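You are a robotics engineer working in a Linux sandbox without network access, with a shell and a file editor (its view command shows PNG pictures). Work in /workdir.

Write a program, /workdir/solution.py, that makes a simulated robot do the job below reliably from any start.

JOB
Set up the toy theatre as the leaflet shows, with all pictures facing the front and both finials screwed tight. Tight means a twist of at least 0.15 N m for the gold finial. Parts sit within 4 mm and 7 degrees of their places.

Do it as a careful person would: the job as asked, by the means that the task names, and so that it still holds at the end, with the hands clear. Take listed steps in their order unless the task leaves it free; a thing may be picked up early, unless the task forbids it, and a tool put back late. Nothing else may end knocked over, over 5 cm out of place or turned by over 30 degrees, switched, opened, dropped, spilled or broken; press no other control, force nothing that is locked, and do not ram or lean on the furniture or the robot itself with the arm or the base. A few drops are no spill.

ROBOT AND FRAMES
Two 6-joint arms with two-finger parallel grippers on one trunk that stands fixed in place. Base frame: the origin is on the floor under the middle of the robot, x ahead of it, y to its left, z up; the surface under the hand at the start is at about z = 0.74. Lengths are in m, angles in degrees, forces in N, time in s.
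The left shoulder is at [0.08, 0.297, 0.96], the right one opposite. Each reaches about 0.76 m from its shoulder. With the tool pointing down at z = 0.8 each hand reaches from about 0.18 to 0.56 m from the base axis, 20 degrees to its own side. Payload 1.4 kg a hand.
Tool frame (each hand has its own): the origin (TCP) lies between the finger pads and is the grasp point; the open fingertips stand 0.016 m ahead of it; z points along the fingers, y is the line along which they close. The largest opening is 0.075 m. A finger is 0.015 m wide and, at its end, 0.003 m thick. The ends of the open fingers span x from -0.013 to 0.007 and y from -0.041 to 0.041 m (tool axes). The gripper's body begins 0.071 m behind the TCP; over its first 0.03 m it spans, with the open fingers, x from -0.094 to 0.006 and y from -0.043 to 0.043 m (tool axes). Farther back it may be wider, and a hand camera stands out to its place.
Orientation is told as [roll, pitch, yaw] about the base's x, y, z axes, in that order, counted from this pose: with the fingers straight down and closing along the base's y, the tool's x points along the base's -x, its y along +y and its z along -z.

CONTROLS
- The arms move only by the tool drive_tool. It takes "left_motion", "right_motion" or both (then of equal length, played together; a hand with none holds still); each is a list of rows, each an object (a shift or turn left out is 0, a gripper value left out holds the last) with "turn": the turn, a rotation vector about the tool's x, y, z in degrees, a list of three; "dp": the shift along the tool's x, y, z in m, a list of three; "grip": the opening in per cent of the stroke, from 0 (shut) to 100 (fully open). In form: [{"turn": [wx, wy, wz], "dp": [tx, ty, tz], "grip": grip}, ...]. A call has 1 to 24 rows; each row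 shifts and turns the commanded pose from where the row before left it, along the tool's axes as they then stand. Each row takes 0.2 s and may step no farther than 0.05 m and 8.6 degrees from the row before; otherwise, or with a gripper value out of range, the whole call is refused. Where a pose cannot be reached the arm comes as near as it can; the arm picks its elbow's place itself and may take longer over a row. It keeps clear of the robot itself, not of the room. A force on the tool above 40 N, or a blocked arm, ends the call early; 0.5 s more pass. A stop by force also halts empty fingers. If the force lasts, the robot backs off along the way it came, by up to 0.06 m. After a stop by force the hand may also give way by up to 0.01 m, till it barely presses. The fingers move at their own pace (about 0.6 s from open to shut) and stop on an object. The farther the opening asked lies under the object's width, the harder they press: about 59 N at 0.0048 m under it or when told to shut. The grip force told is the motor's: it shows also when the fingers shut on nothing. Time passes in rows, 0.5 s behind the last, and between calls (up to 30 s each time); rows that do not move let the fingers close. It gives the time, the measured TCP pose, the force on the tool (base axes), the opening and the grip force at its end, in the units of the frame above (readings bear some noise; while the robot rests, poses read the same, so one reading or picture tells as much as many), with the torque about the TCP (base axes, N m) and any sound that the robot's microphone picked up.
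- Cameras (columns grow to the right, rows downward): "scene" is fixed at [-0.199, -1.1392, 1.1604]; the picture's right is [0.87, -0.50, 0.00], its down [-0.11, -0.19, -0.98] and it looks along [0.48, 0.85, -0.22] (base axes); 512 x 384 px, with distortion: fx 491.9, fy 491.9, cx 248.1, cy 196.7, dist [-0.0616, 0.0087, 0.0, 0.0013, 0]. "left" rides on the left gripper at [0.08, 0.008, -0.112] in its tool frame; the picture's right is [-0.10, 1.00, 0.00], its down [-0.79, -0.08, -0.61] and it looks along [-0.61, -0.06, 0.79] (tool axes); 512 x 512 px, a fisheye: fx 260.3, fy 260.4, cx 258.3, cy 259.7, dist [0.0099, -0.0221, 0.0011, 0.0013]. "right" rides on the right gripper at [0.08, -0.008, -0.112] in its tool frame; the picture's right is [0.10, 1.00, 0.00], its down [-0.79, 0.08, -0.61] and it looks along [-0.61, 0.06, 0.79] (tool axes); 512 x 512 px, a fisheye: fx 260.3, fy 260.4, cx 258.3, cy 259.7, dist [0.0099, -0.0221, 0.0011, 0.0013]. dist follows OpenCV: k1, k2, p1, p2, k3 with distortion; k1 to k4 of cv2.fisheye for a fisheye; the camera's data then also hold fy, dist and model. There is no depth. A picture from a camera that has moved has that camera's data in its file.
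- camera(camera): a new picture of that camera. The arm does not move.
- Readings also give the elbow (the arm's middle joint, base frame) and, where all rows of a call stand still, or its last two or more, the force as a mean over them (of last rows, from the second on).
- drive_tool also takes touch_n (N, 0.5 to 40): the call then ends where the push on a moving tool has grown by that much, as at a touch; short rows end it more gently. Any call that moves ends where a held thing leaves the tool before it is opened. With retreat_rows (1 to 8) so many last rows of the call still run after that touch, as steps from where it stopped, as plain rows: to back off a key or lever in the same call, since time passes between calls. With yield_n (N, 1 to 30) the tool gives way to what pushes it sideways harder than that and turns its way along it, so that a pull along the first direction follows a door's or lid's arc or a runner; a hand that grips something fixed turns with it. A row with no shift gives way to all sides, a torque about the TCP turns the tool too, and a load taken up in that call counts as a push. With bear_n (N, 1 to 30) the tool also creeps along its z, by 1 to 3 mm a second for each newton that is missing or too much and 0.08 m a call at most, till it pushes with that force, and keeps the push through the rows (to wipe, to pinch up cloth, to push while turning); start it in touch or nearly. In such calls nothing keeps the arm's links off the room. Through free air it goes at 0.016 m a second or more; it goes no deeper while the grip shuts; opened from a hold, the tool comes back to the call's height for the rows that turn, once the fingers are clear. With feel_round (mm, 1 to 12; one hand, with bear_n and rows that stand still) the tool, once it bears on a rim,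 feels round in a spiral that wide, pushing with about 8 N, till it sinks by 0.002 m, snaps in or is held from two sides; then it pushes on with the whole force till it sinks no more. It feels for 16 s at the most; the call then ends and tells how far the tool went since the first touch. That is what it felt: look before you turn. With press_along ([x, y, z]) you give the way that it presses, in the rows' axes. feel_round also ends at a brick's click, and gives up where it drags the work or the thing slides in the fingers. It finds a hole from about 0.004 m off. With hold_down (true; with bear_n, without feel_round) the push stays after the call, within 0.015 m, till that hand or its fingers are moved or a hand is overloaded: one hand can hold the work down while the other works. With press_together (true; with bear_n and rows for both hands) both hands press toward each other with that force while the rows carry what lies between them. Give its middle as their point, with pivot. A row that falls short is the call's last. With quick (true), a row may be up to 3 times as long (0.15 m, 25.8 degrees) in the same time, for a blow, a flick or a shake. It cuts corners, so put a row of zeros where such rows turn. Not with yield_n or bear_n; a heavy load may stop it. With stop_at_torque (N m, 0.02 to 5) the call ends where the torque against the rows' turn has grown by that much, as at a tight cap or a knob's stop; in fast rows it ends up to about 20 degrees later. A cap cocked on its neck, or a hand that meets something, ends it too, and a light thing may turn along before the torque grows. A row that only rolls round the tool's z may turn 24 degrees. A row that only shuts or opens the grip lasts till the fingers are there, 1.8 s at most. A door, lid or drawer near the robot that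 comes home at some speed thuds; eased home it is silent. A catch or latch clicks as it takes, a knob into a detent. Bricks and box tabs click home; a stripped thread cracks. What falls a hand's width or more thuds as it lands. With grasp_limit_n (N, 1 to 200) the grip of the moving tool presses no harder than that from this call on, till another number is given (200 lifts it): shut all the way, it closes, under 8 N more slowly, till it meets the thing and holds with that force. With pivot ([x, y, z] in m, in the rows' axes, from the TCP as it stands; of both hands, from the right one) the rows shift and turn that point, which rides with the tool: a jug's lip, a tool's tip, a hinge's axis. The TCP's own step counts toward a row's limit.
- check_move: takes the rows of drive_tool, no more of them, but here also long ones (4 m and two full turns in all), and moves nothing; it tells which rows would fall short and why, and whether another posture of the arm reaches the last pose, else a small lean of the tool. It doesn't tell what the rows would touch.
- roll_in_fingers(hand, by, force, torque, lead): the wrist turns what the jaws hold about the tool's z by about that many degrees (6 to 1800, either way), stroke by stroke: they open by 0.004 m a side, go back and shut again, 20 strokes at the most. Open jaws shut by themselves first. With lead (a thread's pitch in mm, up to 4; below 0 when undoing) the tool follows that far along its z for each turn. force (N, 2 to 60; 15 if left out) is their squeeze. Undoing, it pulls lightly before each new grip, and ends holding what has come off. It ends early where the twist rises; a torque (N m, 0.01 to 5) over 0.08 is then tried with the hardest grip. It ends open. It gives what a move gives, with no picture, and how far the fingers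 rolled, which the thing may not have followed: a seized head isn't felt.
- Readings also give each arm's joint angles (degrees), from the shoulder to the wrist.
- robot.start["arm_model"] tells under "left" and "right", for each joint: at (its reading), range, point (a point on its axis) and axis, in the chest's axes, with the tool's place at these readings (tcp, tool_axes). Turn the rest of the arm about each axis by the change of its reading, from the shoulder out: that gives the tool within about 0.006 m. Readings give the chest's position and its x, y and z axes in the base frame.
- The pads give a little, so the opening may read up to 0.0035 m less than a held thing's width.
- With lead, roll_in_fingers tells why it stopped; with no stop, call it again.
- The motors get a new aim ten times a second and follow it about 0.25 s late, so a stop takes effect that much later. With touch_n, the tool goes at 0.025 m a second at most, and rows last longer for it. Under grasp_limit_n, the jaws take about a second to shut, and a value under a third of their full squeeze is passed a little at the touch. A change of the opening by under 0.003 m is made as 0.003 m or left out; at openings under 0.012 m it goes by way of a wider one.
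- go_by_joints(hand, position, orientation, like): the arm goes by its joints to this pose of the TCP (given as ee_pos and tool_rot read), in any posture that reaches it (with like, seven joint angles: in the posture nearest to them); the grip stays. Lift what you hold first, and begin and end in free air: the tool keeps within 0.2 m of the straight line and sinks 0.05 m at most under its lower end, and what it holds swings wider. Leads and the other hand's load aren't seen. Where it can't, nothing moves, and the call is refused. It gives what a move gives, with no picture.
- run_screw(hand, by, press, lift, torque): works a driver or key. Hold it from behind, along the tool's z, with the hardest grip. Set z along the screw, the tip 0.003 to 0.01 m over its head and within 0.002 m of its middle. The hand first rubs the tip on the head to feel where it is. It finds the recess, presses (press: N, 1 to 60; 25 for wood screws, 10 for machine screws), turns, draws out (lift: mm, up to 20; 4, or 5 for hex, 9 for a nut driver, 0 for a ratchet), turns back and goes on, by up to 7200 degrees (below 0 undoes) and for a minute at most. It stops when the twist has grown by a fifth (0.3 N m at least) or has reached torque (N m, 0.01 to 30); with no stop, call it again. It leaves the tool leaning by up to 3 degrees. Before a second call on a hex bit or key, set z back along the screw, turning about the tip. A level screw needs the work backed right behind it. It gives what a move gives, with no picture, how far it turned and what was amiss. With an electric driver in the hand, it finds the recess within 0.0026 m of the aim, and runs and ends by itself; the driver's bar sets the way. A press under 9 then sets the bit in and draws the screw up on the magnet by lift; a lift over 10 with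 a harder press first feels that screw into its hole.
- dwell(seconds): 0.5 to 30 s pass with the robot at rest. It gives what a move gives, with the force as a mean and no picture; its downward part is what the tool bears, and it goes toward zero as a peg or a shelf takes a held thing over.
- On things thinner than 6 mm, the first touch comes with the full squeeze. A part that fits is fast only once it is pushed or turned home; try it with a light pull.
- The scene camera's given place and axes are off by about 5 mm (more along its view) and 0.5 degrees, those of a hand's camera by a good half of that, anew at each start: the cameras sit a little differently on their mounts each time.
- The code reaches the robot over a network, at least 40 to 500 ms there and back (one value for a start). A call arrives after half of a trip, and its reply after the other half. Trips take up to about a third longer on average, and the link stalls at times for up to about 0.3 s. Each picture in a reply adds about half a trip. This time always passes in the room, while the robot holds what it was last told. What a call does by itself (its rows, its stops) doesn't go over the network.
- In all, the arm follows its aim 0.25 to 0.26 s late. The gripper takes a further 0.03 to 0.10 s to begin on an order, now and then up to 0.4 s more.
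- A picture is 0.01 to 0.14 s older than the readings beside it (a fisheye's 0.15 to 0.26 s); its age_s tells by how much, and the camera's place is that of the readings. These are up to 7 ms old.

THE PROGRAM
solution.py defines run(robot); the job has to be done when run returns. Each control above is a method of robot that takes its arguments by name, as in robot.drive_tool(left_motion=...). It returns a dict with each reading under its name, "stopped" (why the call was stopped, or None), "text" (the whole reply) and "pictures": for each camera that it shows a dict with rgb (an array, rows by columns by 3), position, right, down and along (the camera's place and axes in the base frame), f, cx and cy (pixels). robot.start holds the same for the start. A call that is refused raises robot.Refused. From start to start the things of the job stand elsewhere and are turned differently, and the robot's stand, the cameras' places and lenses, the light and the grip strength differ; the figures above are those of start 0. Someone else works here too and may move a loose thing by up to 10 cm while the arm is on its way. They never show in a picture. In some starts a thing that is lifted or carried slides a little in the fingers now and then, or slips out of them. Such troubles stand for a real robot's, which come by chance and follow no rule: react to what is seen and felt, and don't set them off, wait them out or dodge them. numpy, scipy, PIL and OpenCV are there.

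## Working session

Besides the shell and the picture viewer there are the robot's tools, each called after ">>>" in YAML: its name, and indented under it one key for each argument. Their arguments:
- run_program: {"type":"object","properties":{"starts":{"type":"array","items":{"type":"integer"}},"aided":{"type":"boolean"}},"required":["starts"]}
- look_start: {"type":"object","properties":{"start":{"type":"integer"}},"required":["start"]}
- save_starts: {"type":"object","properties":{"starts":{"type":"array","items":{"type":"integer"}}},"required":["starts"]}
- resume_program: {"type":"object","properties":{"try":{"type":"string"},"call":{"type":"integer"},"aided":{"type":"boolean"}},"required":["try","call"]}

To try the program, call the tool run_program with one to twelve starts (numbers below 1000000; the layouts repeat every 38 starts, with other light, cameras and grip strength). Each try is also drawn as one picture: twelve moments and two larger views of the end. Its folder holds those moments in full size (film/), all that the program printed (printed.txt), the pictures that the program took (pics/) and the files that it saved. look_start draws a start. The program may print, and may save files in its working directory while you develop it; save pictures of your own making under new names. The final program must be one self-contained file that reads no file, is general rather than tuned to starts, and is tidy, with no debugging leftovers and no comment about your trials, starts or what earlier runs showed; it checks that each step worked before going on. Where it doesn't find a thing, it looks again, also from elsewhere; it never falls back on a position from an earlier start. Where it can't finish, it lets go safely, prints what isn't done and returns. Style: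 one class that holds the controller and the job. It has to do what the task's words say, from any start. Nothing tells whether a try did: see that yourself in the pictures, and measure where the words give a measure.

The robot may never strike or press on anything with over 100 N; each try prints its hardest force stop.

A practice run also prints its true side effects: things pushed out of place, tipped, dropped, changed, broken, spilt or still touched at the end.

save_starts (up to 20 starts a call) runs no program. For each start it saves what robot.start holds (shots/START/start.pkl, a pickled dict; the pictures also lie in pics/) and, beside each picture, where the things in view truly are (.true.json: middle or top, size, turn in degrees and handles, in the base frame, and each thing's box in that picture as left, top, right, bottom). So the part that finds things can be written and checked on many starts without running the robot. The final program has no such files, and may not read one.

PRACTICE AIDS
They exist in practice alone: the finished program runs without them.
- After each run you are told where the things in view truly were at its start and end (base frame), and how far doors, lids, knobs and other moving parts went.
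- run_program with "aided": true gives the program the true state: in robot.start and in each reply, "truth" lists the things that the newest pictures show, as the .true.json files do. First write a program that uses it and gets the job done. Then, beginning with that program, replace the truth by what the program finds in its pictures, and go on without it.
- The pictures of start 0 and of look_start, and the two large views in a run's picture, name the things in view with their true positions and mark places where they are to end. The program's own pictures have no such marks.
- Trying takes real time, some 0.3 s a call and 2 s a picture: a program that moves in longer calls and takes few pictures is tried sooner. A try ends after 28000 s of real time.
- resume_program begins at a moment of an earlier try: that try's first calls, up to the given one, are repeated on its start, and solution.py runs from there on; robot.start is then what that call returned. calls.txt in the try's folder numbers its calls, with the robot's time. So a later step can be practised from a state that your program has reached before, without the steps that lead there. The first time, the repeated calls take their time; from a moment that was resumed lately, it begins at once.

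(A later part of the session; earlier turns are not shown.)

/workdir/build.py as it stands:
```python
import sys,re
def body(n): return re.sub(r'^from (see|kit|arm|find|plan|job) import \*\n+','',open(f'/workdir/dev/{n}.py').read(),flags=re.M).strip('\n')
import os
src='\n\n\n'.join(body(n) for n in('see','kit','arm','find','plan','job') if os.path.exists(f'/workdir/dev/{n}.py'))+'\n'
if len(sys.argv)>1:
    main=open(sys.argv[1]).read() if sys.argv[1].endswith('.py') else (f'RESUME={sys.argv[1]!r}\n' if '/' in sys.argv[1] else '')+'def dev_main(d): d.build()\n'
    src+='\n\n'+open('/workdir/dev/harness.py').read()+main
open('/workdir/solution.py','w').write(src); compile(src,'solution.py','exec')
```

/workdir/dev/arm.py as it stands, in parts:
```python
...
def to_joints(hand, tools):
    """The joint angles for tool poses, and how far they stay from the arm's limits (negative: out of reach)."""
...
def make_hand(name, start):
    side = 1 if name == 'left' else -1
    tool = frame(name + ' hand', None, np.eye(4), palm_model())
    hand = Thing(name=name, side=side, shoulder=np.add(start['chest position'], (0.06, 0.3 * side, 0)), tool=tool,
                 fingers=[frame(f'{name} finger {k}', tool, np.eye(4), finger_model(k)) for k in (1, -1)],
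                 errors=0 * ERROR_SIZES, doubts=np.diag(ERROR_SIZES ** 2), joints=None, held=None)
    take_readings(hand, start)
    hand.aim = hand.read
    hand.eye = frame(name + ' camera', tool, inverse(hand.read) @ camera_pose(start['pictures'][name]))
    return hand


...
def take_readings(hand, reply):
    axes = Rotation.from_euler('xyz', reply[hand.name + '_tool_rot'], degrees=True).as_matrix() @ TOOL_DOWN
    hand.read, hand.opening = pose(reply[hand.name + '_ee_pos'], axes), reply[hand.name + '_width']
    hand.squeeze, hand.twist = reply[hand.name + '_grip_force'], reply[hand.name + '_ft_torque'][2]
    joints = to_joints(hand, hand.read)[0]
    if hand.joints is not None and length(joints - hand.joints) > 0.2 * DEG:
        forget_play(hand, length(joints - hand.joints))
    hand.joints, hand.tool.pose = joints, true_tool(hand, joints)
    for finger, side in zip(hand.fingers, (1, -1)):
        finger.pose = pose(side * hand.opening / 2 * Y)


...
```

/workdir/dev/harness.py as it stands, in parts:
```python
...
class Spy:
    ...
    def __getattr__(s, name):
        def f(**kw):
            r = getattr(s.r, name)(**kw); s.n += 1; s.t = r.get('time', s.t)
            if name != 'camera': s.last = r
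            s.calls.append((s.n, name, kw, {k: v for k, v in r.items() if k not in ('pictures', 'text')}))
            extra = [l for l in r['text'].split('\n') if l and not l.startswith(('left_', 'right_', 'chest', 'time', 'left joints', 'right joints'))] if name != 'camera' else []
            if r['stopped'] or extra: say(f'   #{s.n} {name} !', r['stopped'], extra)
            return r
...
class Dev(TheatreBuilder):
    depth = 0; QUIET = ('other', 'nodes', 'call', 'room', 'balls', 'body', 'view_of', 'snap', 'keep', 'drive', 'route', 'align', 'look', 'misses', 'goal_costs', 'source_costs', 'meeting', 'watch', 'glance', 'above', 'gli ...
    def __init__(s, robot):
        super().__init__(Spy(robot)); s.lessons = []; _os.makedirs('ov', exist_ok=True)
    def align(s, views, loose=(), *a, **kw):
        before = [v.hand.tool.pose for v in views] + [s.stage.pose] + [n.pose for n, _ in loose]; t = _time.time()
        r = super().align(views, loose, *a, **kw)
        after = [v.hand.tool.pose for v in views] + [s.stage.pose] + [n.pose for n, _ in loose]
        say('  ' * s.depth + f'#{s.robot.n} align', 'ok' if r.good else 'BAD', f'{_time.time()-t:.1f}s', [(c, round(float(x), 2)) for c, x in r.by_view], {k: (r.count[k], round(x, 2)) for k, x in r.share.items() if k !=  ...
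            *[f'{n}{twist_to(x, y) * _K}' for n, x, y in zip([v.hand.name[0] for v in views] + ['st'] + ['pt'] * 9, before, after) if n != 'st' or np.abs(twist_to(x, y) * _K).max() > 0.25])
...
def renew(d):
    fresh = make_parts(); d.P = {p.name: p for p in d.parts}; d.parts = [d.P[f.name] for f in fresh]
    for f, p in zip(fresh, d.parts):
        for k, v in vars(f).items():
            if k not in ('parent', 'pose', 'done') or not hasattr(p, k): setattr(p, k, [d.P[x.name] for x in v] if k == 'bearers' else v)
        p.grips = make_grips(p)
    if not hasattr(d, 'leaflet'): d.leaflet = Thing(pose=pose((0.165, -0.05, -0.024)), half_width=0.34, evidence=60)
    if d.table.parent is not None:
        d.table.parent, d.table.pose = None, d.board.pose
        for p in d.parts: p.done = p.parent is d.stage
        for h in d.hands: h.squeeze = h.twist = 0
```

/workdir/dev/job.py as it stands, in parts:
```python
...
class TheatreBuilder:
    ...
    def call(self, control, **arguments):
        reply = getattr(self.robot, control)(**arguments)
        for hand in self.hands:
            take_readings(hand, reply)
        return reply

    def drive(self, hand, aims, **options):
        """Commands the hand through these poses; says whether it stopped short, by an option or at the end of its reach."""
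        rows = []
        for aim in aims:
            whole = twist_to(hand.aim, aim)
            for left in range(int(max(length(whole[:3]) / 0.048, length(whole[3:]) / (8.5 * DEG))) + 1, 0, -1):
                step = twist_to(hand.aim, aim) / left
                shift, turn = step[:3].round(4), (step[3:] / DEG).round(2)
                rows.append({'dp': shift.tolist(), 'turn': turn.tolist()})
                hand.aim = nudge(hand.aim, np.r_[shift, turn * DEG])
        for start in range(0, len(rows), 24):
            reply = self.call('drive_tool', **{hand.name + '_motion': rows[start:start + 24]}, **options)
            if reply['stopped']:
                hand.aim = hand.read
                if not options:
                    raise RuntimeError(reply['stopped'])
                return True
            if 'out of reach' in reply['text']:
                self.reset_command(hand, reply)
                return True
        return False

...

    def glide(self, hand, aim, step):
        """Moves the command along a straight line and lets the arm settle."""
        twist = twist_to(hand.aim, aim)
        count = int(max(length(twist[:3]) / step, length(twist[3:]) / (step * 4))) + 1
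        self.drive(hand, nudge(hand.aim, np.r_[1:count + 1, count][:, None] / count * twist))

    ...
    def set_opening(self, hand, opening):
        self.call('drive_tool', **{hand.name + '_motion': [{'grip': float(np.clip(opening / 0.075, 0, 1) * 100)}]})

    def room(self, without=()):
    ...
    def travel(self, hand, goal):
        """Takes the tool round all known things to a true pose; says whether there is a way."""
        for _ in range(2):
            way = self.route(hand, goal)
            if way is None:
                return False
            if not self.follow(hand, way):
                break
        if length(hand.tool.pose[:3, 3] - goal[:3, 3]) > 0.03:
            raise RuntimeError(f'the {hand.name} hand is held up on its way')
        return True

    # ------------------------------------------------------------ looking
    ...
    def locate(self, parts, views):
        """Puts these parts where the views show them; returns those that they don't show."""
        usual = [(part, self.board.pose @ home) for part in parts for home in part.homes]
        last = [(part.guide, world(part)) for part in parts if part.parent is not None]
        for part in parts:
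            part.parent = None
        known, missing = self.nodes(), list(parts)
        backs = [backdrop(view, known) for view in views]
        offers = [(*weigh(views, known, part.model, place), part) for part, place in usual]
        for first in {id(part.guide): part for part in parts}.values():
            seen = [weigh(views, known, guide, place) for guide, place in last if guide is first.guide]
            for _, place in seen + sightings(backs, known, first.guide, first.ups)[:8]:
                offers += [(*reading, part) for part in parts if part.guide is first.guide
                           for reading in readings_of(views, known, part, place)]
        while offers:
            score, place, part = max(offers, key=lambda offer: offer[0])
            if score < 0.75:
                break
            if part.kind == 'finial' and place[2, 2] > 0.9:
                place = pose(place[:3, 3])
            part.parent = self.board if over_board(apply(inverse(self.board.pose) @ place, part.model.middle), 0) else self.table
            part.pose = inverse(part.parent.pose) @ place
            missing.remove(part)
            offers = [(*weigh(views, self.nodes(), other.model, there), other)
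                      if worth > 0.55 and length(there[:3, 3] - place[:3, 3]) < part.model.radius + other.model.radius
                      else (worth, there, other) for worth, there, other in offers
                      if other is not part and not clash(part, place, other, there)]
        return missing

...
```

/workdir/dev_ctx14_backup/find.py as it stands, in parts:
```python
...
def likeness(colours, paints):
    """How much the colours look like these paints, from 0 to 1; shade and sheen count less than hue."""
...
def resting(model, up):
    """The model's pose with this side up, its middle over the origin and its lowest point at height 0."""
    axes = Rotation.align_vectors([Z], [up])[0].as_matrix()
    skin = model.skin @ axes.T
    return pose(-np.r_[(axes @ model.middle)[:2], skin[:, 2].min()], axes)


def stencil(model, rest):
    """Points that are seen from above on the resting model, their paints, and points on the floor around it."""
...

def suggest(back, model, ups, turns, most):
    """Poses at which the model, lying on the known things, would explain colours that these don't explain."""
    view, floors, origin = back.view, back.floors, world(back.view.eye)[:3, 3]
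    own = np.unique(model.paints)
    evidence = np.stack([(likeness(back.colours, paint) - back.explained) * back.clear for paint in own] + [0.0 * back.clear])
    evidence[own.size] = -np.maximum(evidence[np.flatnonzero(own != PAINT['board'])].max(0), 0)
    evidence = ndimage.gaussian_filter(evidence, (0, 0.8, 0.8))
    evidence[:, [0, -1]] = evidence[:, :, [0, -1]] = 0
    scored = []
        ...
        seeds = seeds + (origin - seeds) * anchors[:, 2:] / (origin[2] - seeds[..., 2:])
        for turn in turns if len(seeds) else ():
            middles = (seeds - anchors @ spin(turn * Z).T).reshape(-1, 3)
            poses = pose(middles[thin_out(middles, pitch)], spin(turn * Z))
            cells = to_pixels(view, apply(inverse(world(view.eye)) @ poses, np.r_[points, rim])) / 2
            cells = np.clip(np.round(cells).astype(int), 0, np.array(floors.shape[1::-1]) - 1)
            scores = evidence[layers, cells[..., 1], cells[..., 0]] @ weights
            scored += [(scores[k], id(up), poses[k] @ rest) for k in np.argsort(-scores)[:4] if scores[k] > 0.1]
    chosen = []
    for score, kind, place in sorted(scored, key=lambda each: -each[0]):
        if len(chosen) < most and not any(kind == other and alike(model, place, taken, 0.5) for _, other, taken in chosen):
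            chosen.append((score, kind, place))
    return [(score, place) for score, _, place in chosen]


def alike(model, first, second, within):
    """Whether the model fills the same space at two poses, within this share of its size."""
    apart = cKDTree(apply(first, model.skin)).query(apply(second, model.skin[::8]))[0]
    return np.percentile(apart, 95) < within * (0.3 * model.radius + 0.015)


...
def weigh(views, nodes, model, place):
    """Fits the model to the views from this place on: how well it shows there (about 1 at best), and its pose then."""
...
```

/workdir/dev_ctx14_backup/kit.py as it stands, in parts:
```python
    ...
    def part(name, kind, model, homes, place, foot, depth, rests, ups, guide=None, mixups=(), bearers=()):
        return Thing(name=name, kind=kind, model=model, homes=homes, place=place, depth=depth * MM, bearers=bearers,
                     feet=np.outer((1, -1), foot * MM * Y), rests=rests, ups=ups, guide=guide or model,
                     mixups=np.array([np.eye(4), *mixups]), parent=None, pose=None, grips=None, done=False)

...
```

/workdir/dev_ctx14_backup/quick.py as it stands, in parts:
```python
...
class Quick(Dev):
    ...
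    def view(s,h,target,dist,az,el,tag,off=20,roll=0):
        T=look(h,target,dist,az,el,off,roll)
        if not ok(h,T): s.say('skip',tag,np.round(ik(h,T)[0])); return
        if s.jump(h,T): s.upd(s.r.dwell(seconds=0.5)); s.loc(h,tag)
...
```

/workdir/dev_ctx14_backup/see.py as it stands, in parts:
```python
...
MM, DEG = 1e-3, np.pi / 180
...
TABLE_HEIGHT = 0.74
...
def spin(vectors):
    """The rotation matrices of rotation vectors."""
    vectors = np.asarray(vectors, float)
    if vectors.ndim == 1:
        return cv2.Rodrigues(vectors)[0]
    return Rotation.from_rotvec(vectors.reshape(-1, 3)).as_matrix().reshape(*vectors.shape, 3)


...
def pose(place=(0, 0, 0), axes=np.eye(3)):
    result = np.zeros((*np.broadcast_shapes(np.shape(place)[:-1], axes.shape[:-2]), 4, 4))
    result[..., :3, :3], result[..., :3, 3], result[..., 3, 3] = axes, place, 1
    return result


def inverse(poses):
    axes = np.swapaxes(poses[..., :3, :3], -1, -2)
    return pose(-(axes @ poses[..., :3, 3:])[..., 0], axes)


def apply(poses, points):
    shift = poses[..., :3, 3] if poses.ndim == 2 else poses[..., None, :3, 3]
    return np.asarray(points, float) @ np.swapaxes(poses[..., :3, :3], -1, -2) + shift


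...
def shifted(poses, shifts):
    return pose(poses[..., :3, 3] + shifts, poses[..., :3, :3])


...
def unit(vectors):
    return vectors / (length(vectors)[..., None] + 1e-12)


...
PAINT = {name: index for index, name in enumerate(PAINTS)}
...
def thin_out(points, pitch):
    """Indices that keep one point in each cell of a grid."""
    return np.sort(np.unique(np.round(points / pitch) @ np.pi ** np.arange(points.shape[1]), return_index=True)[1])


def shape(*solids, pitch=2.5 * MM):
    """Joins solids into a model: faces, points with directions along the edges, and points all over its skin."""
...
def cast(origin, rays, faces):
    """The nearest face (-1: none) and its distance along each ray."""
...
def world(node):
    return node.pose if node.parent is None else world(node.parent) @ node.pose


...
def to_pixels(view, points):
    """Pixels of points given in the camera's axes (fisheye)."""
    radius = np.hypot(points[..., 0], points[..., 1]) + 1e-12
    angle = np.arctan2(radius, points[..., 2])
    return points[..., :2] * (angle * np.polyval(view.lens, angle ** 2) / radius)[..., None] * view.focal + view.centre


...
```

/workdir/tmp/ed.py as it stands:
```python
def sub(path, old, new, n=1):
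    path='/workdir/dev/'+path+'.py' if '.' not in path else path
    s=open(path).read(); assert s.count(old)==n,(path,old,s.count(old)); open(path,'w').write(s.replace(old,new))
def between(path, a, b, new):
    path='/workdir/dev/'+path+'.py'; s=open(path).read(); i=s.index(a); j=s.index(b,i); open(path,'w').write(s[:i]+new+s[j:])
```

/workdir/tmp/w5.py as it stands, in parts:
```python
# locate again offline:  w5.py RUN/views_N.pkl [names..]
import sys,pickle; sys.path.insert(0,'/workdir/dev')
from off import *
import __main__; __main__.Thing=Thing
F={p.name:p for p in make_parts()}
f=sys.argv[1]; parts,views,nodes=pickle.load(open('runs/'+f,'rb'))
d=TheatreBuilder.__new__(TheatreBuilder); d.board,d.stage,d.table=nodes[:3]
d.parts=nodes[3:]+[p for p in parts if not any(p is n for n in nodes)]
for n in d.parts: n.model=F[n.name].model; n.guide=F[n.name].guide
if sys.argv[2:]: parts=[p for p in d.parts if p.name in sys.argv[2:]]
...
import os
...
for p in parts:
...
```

```bash
cd /workdir && n=$(grep -n "peck: the right finial" tmp/l.txt | cut -d: -f1); awk -v n=$n 'NR>n && NR<n+110' tmp/l.txt | grep 'seen\|!!\|> \|sweep' | grep -v 'travel\|aim\|set_op' | sed 's/  */ /g; s/\[ /[/g' | cut -c1-130 | head -40; awk -v n=$n 'NR>n-30 && NR<n' tmp/l.txt | grep move | sed 's/  */ /g; s/\[ /[/g' | cut -c1-150; ls runs/046_start1060/ov | awk -F_ '$1>596 && $1<616' | tr '\n' ' '
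```

```text
#615 < move left [386.3 85.1 1039.7] -> None 6.8s F[-2.5 -0.8 -1.5] w0.0 err[1.2 1.1 -4.6 0.2 0.1 0. ]
#616 < move right [368.9 -104.5 965.4] -> None 4.3s F[0.6 0.2 -0.8] w22.7 err[-2.1 -2.3 -1.3 0. -0. -0. ]
#616 > face_stage 0.8727
#618 < face_stage -> [left,right] 15.3s 
#620 > examine right finial
 rig seen 0.90 col 0.51 sh 0.79
#623 < examine -> None 6.7s 
#623 > install right finial
 #623 > insert right finial right
 #623 > park left
 #624 < park -> True 5.9s 
 rig seen 0.89 col 0.64 sh 0.93 miss [-4.3 -0.9 38.8 -4.3 -0.9 38.8] tilt [-0.1 -0.2 0.4]
 #626 > stand_by right finial right array
 #627 < stand_by -> [right,left] 9.4s 
 rig seen 0.91 col 0.49 sh 0.85 miss [-4.1 -1.1 39.4 -4.1 -1.1 39.4] tilt [0.1 -0.1 0.4]
 #629 > peck right finial right [right,left]
 #630 < move right [367. -98.3 943. ] 0.004 -> None 4.9s F[0.2 0.8 0.6] w22.7 err[-2. 0.2 -1.3 -0.2 0.1 -0.1]
 rig seen 0.89 col 0.47 sh 0.94 miss [-2.3 6.9 14.6 -2.3 6.9 14.6] tilt [-0.2 0.1 -0.1]
 #633 < move right [366.8 -98. 932.6] 0.002 -> None 5.0s F[1.1 0.9 4. ] w22.7 err[0.1 0.5 4.3 -0.3 -0.4 0.1]
 rig seen 0.89 col 0.46 sh 0.91 miss [-1.4 6.9 9.9 -1.4 6.9 9.9] tilt [-0.4 -0.4 0. ]
 #636 < move right [369.4 -104.3 943.3] 0.004 -> None 6.3s F[-0.5 -0.6 -0.3] w22.7 err[-2.5 -0.7 1.1 -0.3 -0.1 0.4]
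 rig seen 0.90 col 0.47 sh 0.90 miss [-1.9 0.6 17. -1.9 0.6 17. ] tilt [-0.3 -0. 0.6]
 #639 < move right [368.3 -104.4 932.1] 0.002 -> None 7.0s F[1.8 2. 6.1] w22.7 err[-0.1 0.6 4.8 -0.1 -0.9 -0. ]
 rig seen 0.87 col 0.49 sh 0.83 miss [-1.6 0.6 9.7 -1.6 0.6 9.7] tilt [-0.3 -0.9 -0.1]
 #642 < move right [371.2 -104.3 943.6] 0.004 -> None 5.2s F[-1.2 -0.4 -1.3] w22.7 err[-2.9 -2. -2.7 -0.7 0.2 0.1]
 rig seen 0.89 col 0.48 sh 0.84 miss [-0.4 -2.1 13.2 -0.4 -2.1 13.2] tilt [-0.5 0.3 0.2]
 #645 < move right [369.5 -104.6 932.3] 0.002 -> None 5.9s F[2.4 2.9 3.1] w22.7 err[-0.3 0.5 2.5 -0.1 -0.3 -0.1]
 rig seen 0.86 col 0.48 sh 0.81 miss [0.6 -0.6 7.1 0.6 -0.6 7.1] tilt [-0.2 -0.1 -0.1]
 #647 < peck -> None 54.1s 
 #647 < insert -> [right,left] 76.5s 
 #647 > screw right finial right [right,left]
 #649 sweep 34 False J6 -110 Tz 0.03 F [1.6 -0.2 2.8] err [-1.8 1.1 3.8]
 #652 sweep 40 False J6 109 Tz -0.01 F [2.5 1.1 1.1] err [-2.2 0.3 -0.3]
 rig seen 0.98 col 0.57 sh 0.84 miss [-0.3 0.2 6.5 -0.3 0.2 6.5] tilt [-0.2 -0.1 -0.3]
 #655 < move right [368.9 -104.2 935.3] 0.004 -> None 1.6s F[-0.8 0.2 0. ] w35.6 err[-2.5 -0.4 -0.5 -0.3 0.1 0.3]
 #656 < move right [370.6 -103.9 935.6] 0.004 -> None 1.0s F[-0.5 -1.2 -0.8] w35.6 err[-3.4 -0.5 -2. -0.5 0.2 0.3]
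 #657 < move right [371.8 -103.8 936.8] 0.004 -> None 1.1s F[-1.5 -0.2 -0.4] w35.6 err[-4. -0.6 -2.5 -0.5 0.2 0.3]
 #660 sweep 39 False J6 -110 Tz 0.07 F [3.4 1. 0. ] err [-1.4 1.5 0.3]
 #663 sweep 40 False J6 109 Tz -0.03 F [1.1 1.3 0.2] err [-1.3 0.5 -1.1]
 #664 < move right [368.9 -104.2 935.3] 0.004 -> None 1.2s F[-0.9 -0.5 -0.3] w36.5 err[-2.4 -0.1 -1.2 -0.5 0. -0. ]
 #587 < move right [366.8 -102.5 930.8] 0.002 -> None 6.6s F[1. 0.6 4.6] w22.7 err[2.6 -0.7 6. -0.1 -1.3 0.2]
 #590 < move right [374. -102.9 942.6] 0.004 -> None 5.6s F[-3.9 -3.2 -1. ] w22.7 err[-1.7 -1.7 -1.5 -0.8 -0.1 -0.1]
 #593 < move right [370.9 -103.3 930.6] 0.002 -> None 4.8s F[0.4 1.3 4.5] w22.7 err[0.1 0.3 6.7 0. -0.9 0.2]
 #596 < move right [368.6 -100. 942.5] 0.004 -> None 5.4s F[-0.3 -1.8 -0.5] w22.7 err[-2. -2.1 -1.9 -0.6 0. 0.1]
 #599 < move right [368.6 -100.1 930.9] 0.002 -> None 7.2s F[2.3 2.5 7.6] w22.7 err[0.5 -1.3 6. -0.7 -1. 0.2]
 #602 < move right [368.6 -103.9 942.4] 0.004 -> None 6.6s F[-1.3 -0.2 -1.8] w22.7 err[-2.2 -0.3 0.6 -0.7 -0.2 0.1]
 #605 < move right [367.7 -104.7 931. ] 0.002 -> None 6.4s F[0.6 0.6 4.3] w22.7 err[0.8 -0. 6.2 0. -1.2 0.3]
 #608 < move right [373.9 -101.7 943.1] 0.004 -> None 5.2s F[-2. 0.1 -0.8] w22.7 err[-2.7 -1.2 -1.3 -0.7 -0.2 0.2]
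 #611 < move right [371.6 -101.5 931. ] 0.002 -> None 6.3s F[1.2 2.1 5.9] w22.7 err[0.6 -0.8 6.2 -0.3 -1.1 0.2]
597_right.jpg 598_left.jpg 600_right.jpg 601_left.jpg 603_right.jpg 604_left.jpg 606_right.jpg 607_left.jpg 609_right.jpg 610_left.jpg 612_right.jpg 613_left.jpg 
```

```bash
cd /workdir && cat > tmp/e19.py <<'E'
from ed import *
between('find','def suggest(','    chosen = []','''def clues_to(model, back):
    """How much each spot of the view speaks for each paint of the model and, last, for the ground round it."""
    own = np.unique(model.paints)
    evidence = np.stack([(likeness(back.colours, paint) - back.explained) * back.clear for paint in own] + [0.0 * back.clear])
    evidence[own.size] = -np.maximum(evidence[np.flatnonzero(own != PAINT['board'])].max(0), 0)
    evidence = ndimage.gaussian_filter(evidence, (0, 0.8, 0.8))
    evidence[:, [0, -1]] = evidence[:, :, [0, -1]] = 0
    return Thing(view=back.view, paints=own, evidence=evidence)


def match(clues, poses, points, paints, rim):
    """How well the clues speak for a stencil at each of the poses."""
    layers = np.r_[np.searchsorted(clues.paints, paints), np.full(len(rim), clues.paints.size)]
    weights = np.r_[np.full(len(points), 1 / len(points)), np.full(len(rim), 0.8 / len(rim))]
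    cells = to_pixels(clues.view, apply(inverse(world(clues.view.eye)) @ poses, np.r_[points, rim])) / 2
    cells = np.clip(np.round(cells).astype(int), 0, np.array(clues.evidence.shape[:0:-1]) - 1)
    return clues.evidence[layers, cells[..., 1], cells[..., 0]] @ weights


def suggest(back, model, ups, turns, most):
    """Poses at which the model, lying on the known things, would explain colours that these don't explain."""
    clues, floors, origin = clues_to(model, back), back.floors, world(back.view.eye)[:3, 3]
    scored = []
    for up in ups:
        rest = resting(model, up)
        points, paints, rim = stencil(model, rest)
        main = np.bincount(paints, paints != PAINT['board']).argmax()
        anchors = points[paints == main]
        anchors = anchors[len(anchors) // 8::len(anchors) // 4 + 1]
        pitch = max(3 * MM, model.radius / 16)
        seeds = floors[(clues.evidence[np.searchsorted(clues.paints, main)] > 0.25) & (floors[..., 2] < TABLE_HEIGHT + 0.035)]
        seeds = seeds[thin_out(seeds[:, :2], pitch)][:, None]
        seeds = seeds + (origin - seeds) * anchors[:, 2:] / (origin[2] - seeds[..., 2:])
        for turn in turns if len(seeds) else ():
            middles = (seeds - anchors @ spin(turn * Z).T).reshape(-1, 3)
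            poses = pose(middles[thin_out(middles, pitch)], spin(turn * Z))
            scores = match(clues, poses, points, paints, rim)
            scored += [(scores[k], id(up), poses[k] @ rest) for k in np.argsort(-scores)[:4] if scores[k] > 0.1]
''')
sub('find','''def alike(model, first''','''def tumbles(backs, ground, model, upright):
    """The likeliest poses to which a flat model has tumbled from this upright one, staying in its own plane."""
    ys, origin = np.arange(-0.34, 0.34, 2 * MM), apply(upright, 4 * Z)
    rays = unit(apply(upright, np.outer(ys, Y)) - origin)
    depths = cast(origin, rays, np.concatenate([apply(world(node), node.model.faces) for node in ground]))[1]
    heights = np.maximum(origin[2] + rays[:, 2] * depths, TABLE_HEIGHT) - upright[2, 3]
    shifts, angles = np.mgrid[-0.21:0.21:0.006, 0:360:8].reshape(2, -1, 1)
    poses = pose(shifts * Y, spin(angles * DEG * X)) @ pose(-model.middle)
    skins = apply(poses, model.skin[thin_out(model.skin, 6 * MM)])
    poses = upright @ shifted(poses, np.outer((np.interp(skins[..., 1], ys, heights) - skins[..., 2]).max(1), Z))
    scores = 0
    for back in backs:
        rest = resting(model, X if (inverse(upright) @ world(back.view.eye))[0, 3] > 0 else -X)
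        scores += np.maximum(match(clues_to(model, back), poses @ inverse(rest), *stencil(model, rest)), 0)
    order = np.argsort(-scores)[:(scores > 0.15).sum()]
    return poses[order[thin_out(np.c_[shifts / 0.02, angles / 24][order], 1)[:3]]]


def alike(model, first''')
sub('job','''        offers = [(*weigh(views, known, part.model, place), part) for part, place in usual]
''','''        for part in parts:
            if part.kind == 'cutout':
                usual += [(part, place) for upright in (world(self.stage) @ part.place, self.board.pose @ part.homes[0])
                          for place in tumbles(backs, [self.board, self.stage], part.model, upright)]
        offers = [(*weigh(views, known, part.model, place), part) for part, place in usual]
''')
between('job',"            if reply['stopped']:\n                hand.aim = hand.read","    def glide(",'''            if reply['stopped'] or 'out of reach' in reply['text']:
                hand.aim, hand.adrift = hand.read, True
                if reply['stopped'] and not options:
                    raise RuntimeError(reply['stopped'])
                return True
        return False

    def reset_command(self, hand):
        """Commands the hand to where it stands, if a stop has left the command at a pose that isn't known exactly."""
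        if hand.adrift:
            with suppress(self.robot.Refused):
                here = hand.read
                self.call('go_by_joints', **hand.posture)
                hand.aim, hand.adrift = here, False

''')
sub('job','''        self.call('drive_tool', **{hand.name + '_motion': [{'grip': float(np.clip(opening / 0.075, 0, 1) * 100)}]})
''','''        rows = [{'grip': float(np.clip(opening / 0.075, 0, 1) * 100)}]
        for _ in range(2):
            if not self.call('drive_tool', **{hand.name + '_motion': rows})['stopped']:
                return
            hand.aim, hand.adrift = hand.read, True
''')
sub('job','''            raise RuntimeError(f'the {hand.name} hand is held up on its way')
''','''            raise RuntimeError(f'the {hand.name} hand is held up on its way')
        self.reset_command(hand)
''')
sub('arm',"joints=None, held=None)","joints=None, held=None, adrift=False)")
sub('arm','''    joints = to_joints(hand, hand.read)[0]
''','''    hand.posture = dict(hand=hand.name, position=reply[hand.name + '_ee_pos'], orientation=reply[hand.name + '_tool_rot'],
                        like=reply[hand.name + '_joint angles'])
    joints = to_joints(hand, hand.read)[0]
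''')
sub('harness',"'prepare', 'follow',","'prepare', 'follow', 'reset_command',")
sub('harness',"'left joints', 'right joints'))]","'left joints', 'right joints', 'stops so far'))]")
sub('harness',"            if r['stopped'] or extra:","            if r['stopped'] or extra or name == 'go_by_joints':")
for f in ('harness','off'):
    sub(f,"    if not hasattr(d, 'leaflet')","    for h in d.hands: h.adrift = getattr(h, 'adrift', False)\n    if not hasattr(d, 'leaflet')")
E
PYTHONPATH=tmp python tmp/e19.py; grep -n "def thin_out" -A12 dev/see.py;  grep -n "def cast" -A22 dev/see.py; for v in 046_start1061/views_711 046_start1061/views_737 046_start1061/views_765 040_start176/views_675; do python tmp/w5.py $v.pkl; done
```

```text
148:def thin_out(points, pitch):
149-    """Indices that keep one point in each cell of a grid."""
150-    return np.sort(np.unique(np.round(points / pitch) @ np.pi ** np.arange(points.shape[1]), return_index=True)[1])
151-
152-
153-def shape(*solids, pitch=2.5 * MM):
154-    """Joins solids into a model: faces, points with directions along the edges, and points all over its skin."""
155-    faces, paints, edges = (np.concatenate(each) for each in zip(*solids))
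156-    counts = np.maximum(1, np.round(length(edges[:, 1] - edges[:, 0]) / pitch)).astype(int)
157-    share = np.concatenate([(np.arange(n) + 0.5) / n for n in counts] + [[]])[:, None]
158-    edges = np.repeat(edges, counts, 0)
159-    points = edges[:, 0] * (1 - share) + edges[:, 1] * share
160-    areas = length(np.cross(faces[:, 1] - faces[:, 0], faces[:, 2] - faces[:, 0])) / 2
169:def cast(origin, rays, faces):
170-    """The nearest face (-1: none) and its distance along each ray."""
171-    corners = faces - origin
172-    walls = np.cross(corners, np.roll(corners, -1, 1))
173-    volume = np.sum(corners[:, 0] * walls[:, 1], 1)
174-    walls = (walls * np.sign(volume)[:, None, None]).astype(np.float32)
175-    nearest, depth = np.full(len(rays), -1), np.full(len(rays), 9.0)
176-    for start in range(0, len(rays), 2000):
177-        some = rays[start:start + 2000].astype(np.float32)
178-        inside = (some @ walls[:, 0].T > 0) & (some @ walls[:, 1].T >= 0) & (some @ walls[:, 2].T >= 0)
179-        ray, face = np.divmod(np.flatnonzero(inside), len(faces))
180-        far = np.abs(volume[face]) / np.sum(some[ray] * walls[face].sum(1), 1)
181-        order = np.argsort(-far)
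182-        nearest[start + ray[order]], depth[start + ray[order]] = face[order], far[order]
183-    return nearest, depth
184-
185-
186-# ---------------------------------------------------------------- frames and pictures
187-
188-def frame(name, parent, place, model=None):
189-    """A node of the scene: its pose in its parent's axes, and what it looks like."""
190-    return Thing(name=name, parent=parent, pose=place, model=model)
191-
046_start1061/views_711.pkl tower [  21.5 -169.3   10.1] was [ 16.5 -39.4  52.9] score 1.23 hover 0.8 8s
046_start1061/views_737.pkl tower [  21.6 -169.4    9.9] was None score 1.22 hover 0.8 8s
046_start1061/views_765.pkl tower [  21.7 -169.5   10.3] was None score 1.20 hover 1.2 7s
040_start176/views_675.pkl tower [  20.6 -131.2   10. ] was [ 29.4 -42.9  52.7] score 1.13 hover 0.6 7s
```

```bash
cd /workdir && wc -l dev/*.py && python build.py 046_start1061/state_689.pkl && wc -l solution.py
```

```text
   244 dev/arm.py
    98 dev/base.py
    23 dev/dbg.py
   183 dev/find.py
   115 dev/harness.py
  1184 dev/job.py
   149 dev/kit.py
    50 dev/mfit.py
    34 dev/off.py
   131 dev/plan.py
    34 dev/quick.py
    21 dev/replay.py
   409 dev/see.py
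     9 dev/truth.py
    50 dev/vis.py
  2734 total
2414 solution.py
```

```bash
cd /workdir && timeout 550 python tmp/w5.py 046_start1061/views_011.pkl 2>&1 | tail -30
```

```text
046_start1061/views_011.pkl left post [  75.6 -243.9   65. ] was [  75.  -242.8   64.5] score 1.16 hover -11.5 93s
046_start1061/views_011.pkl right post [ -94.  -448.   -15.2] was [  75.  -307.2   64.5] score 1.03 hover -0.1 93s
046_start1061/views_011.pkl arch [ -25.  -171.    10.3] was [ -25.  -170.    10.5] score 1.15 hover -13.6 93s
046_start1061/views_011.pkl right finial [-120.2 -315.4   -2.8] was None score 1.19 hover 2.2 94s
046_start1061/views_011.pkl left finial [-120.6 -236.8   -3.3] was None score 1.17 hover 1.7 94s
```

>>> resume_program:
  try: "046_start1061"
  call: 689

```text
start 1061: the program ran to its end; ended at 1619 s after 124 calls; force stops 0; side effects: none; picture: runs/047_start1061/film.png
truly, at the start (base frame, m): flower bank cutout middle [0.333, 0.17, 0.765], turned -90.0 degrees; creature cutout middle [0.387, 0.169, 0.796], turned -90.0 degrees; oak tree cutout middle [0.443, 0.22, 0.804], turned -90.0 degrees; pine tree cutout middle [0.443, 0.12, 0.8], turned -90.0 degrees; tower cutout middle [0.44, -0.365, 0.81], turned -90.0 degrees; mountain cutout middle [0.501, 0.17, 0.791], turned -90.0 degrees; night sky cutout middle [0.559, 0.17, 0.815], turned -90.0 degrees; left curtain post middle [0.545, -0.323, 0.829], turned -90.0 degrees; right curtain post middle [0.376, -0.529, 0.748], turned -103.0 degrees; theatre arch middle [0.445, -0.25, 0.774], turned 180.0 degrees; gold finial middle [0.35, -0.315, 0.759], turned -90.0 degrees; gold finial middle [0.35, -0.395, 0.759], turned -90.0 degrees; theatre parts board middle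 [0.445, -0.08, 0.752], turned -90.0 degrees; theatre stage middle [0.47, -0.08, 0.755], turned -90.0 degrees; folded red t-shirt middle [0.6, -0.615, 0.771], turned -89.0 degrees; folded red t-shirt middle [0.61, -0.611, 0.75], turned -91.0 degrees
truly, at the end (base frame, m): flower bank cutout middle [0.42, -0.08, 0.772], turned -90.0 degrees; creature cutout middle [0.445, -0.083, 0.804], turned -90.0 degrees; oak tree cutout middle [0.469, -0.022, 0.811], turned -91.0 degrees; pine tree cutout middle [0.468, -0.152, 0.807], turned -90.0 degrees; tower cutout middle [0.492, -0.122, 0.817], turned -90.0 degrees; mountain cutout middle [0.517, -0.08, 0.799], turned -90.0 degrees; night sky cutout middle [0.54, -0.08, 0.823], turned -90.0 degrees; left curtain post middle [0.4, 0.008, 0.834], turned -94.0 degrees; right curtain post middle [0.401, -0.167, 0.834], turned -93.0 degrees; theatre arch middle [0.398, -0.08, 0.908], turned -90.0 degrees; gold finial middle [0.401, 0.021, 0.921], turned 68.0 degrees; gold finial middle [0.4, -0.179, 0.921], turned -49.0 degrees; theatre stage middle [0.47, -0.08, 0.755], turned -90.0 degrees; theatre parts board middle [0.445, -0.08, 0.752], turned -90.0 degrees
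setback: the right hand finds no free way
The theatre is set up.
real 565s
```

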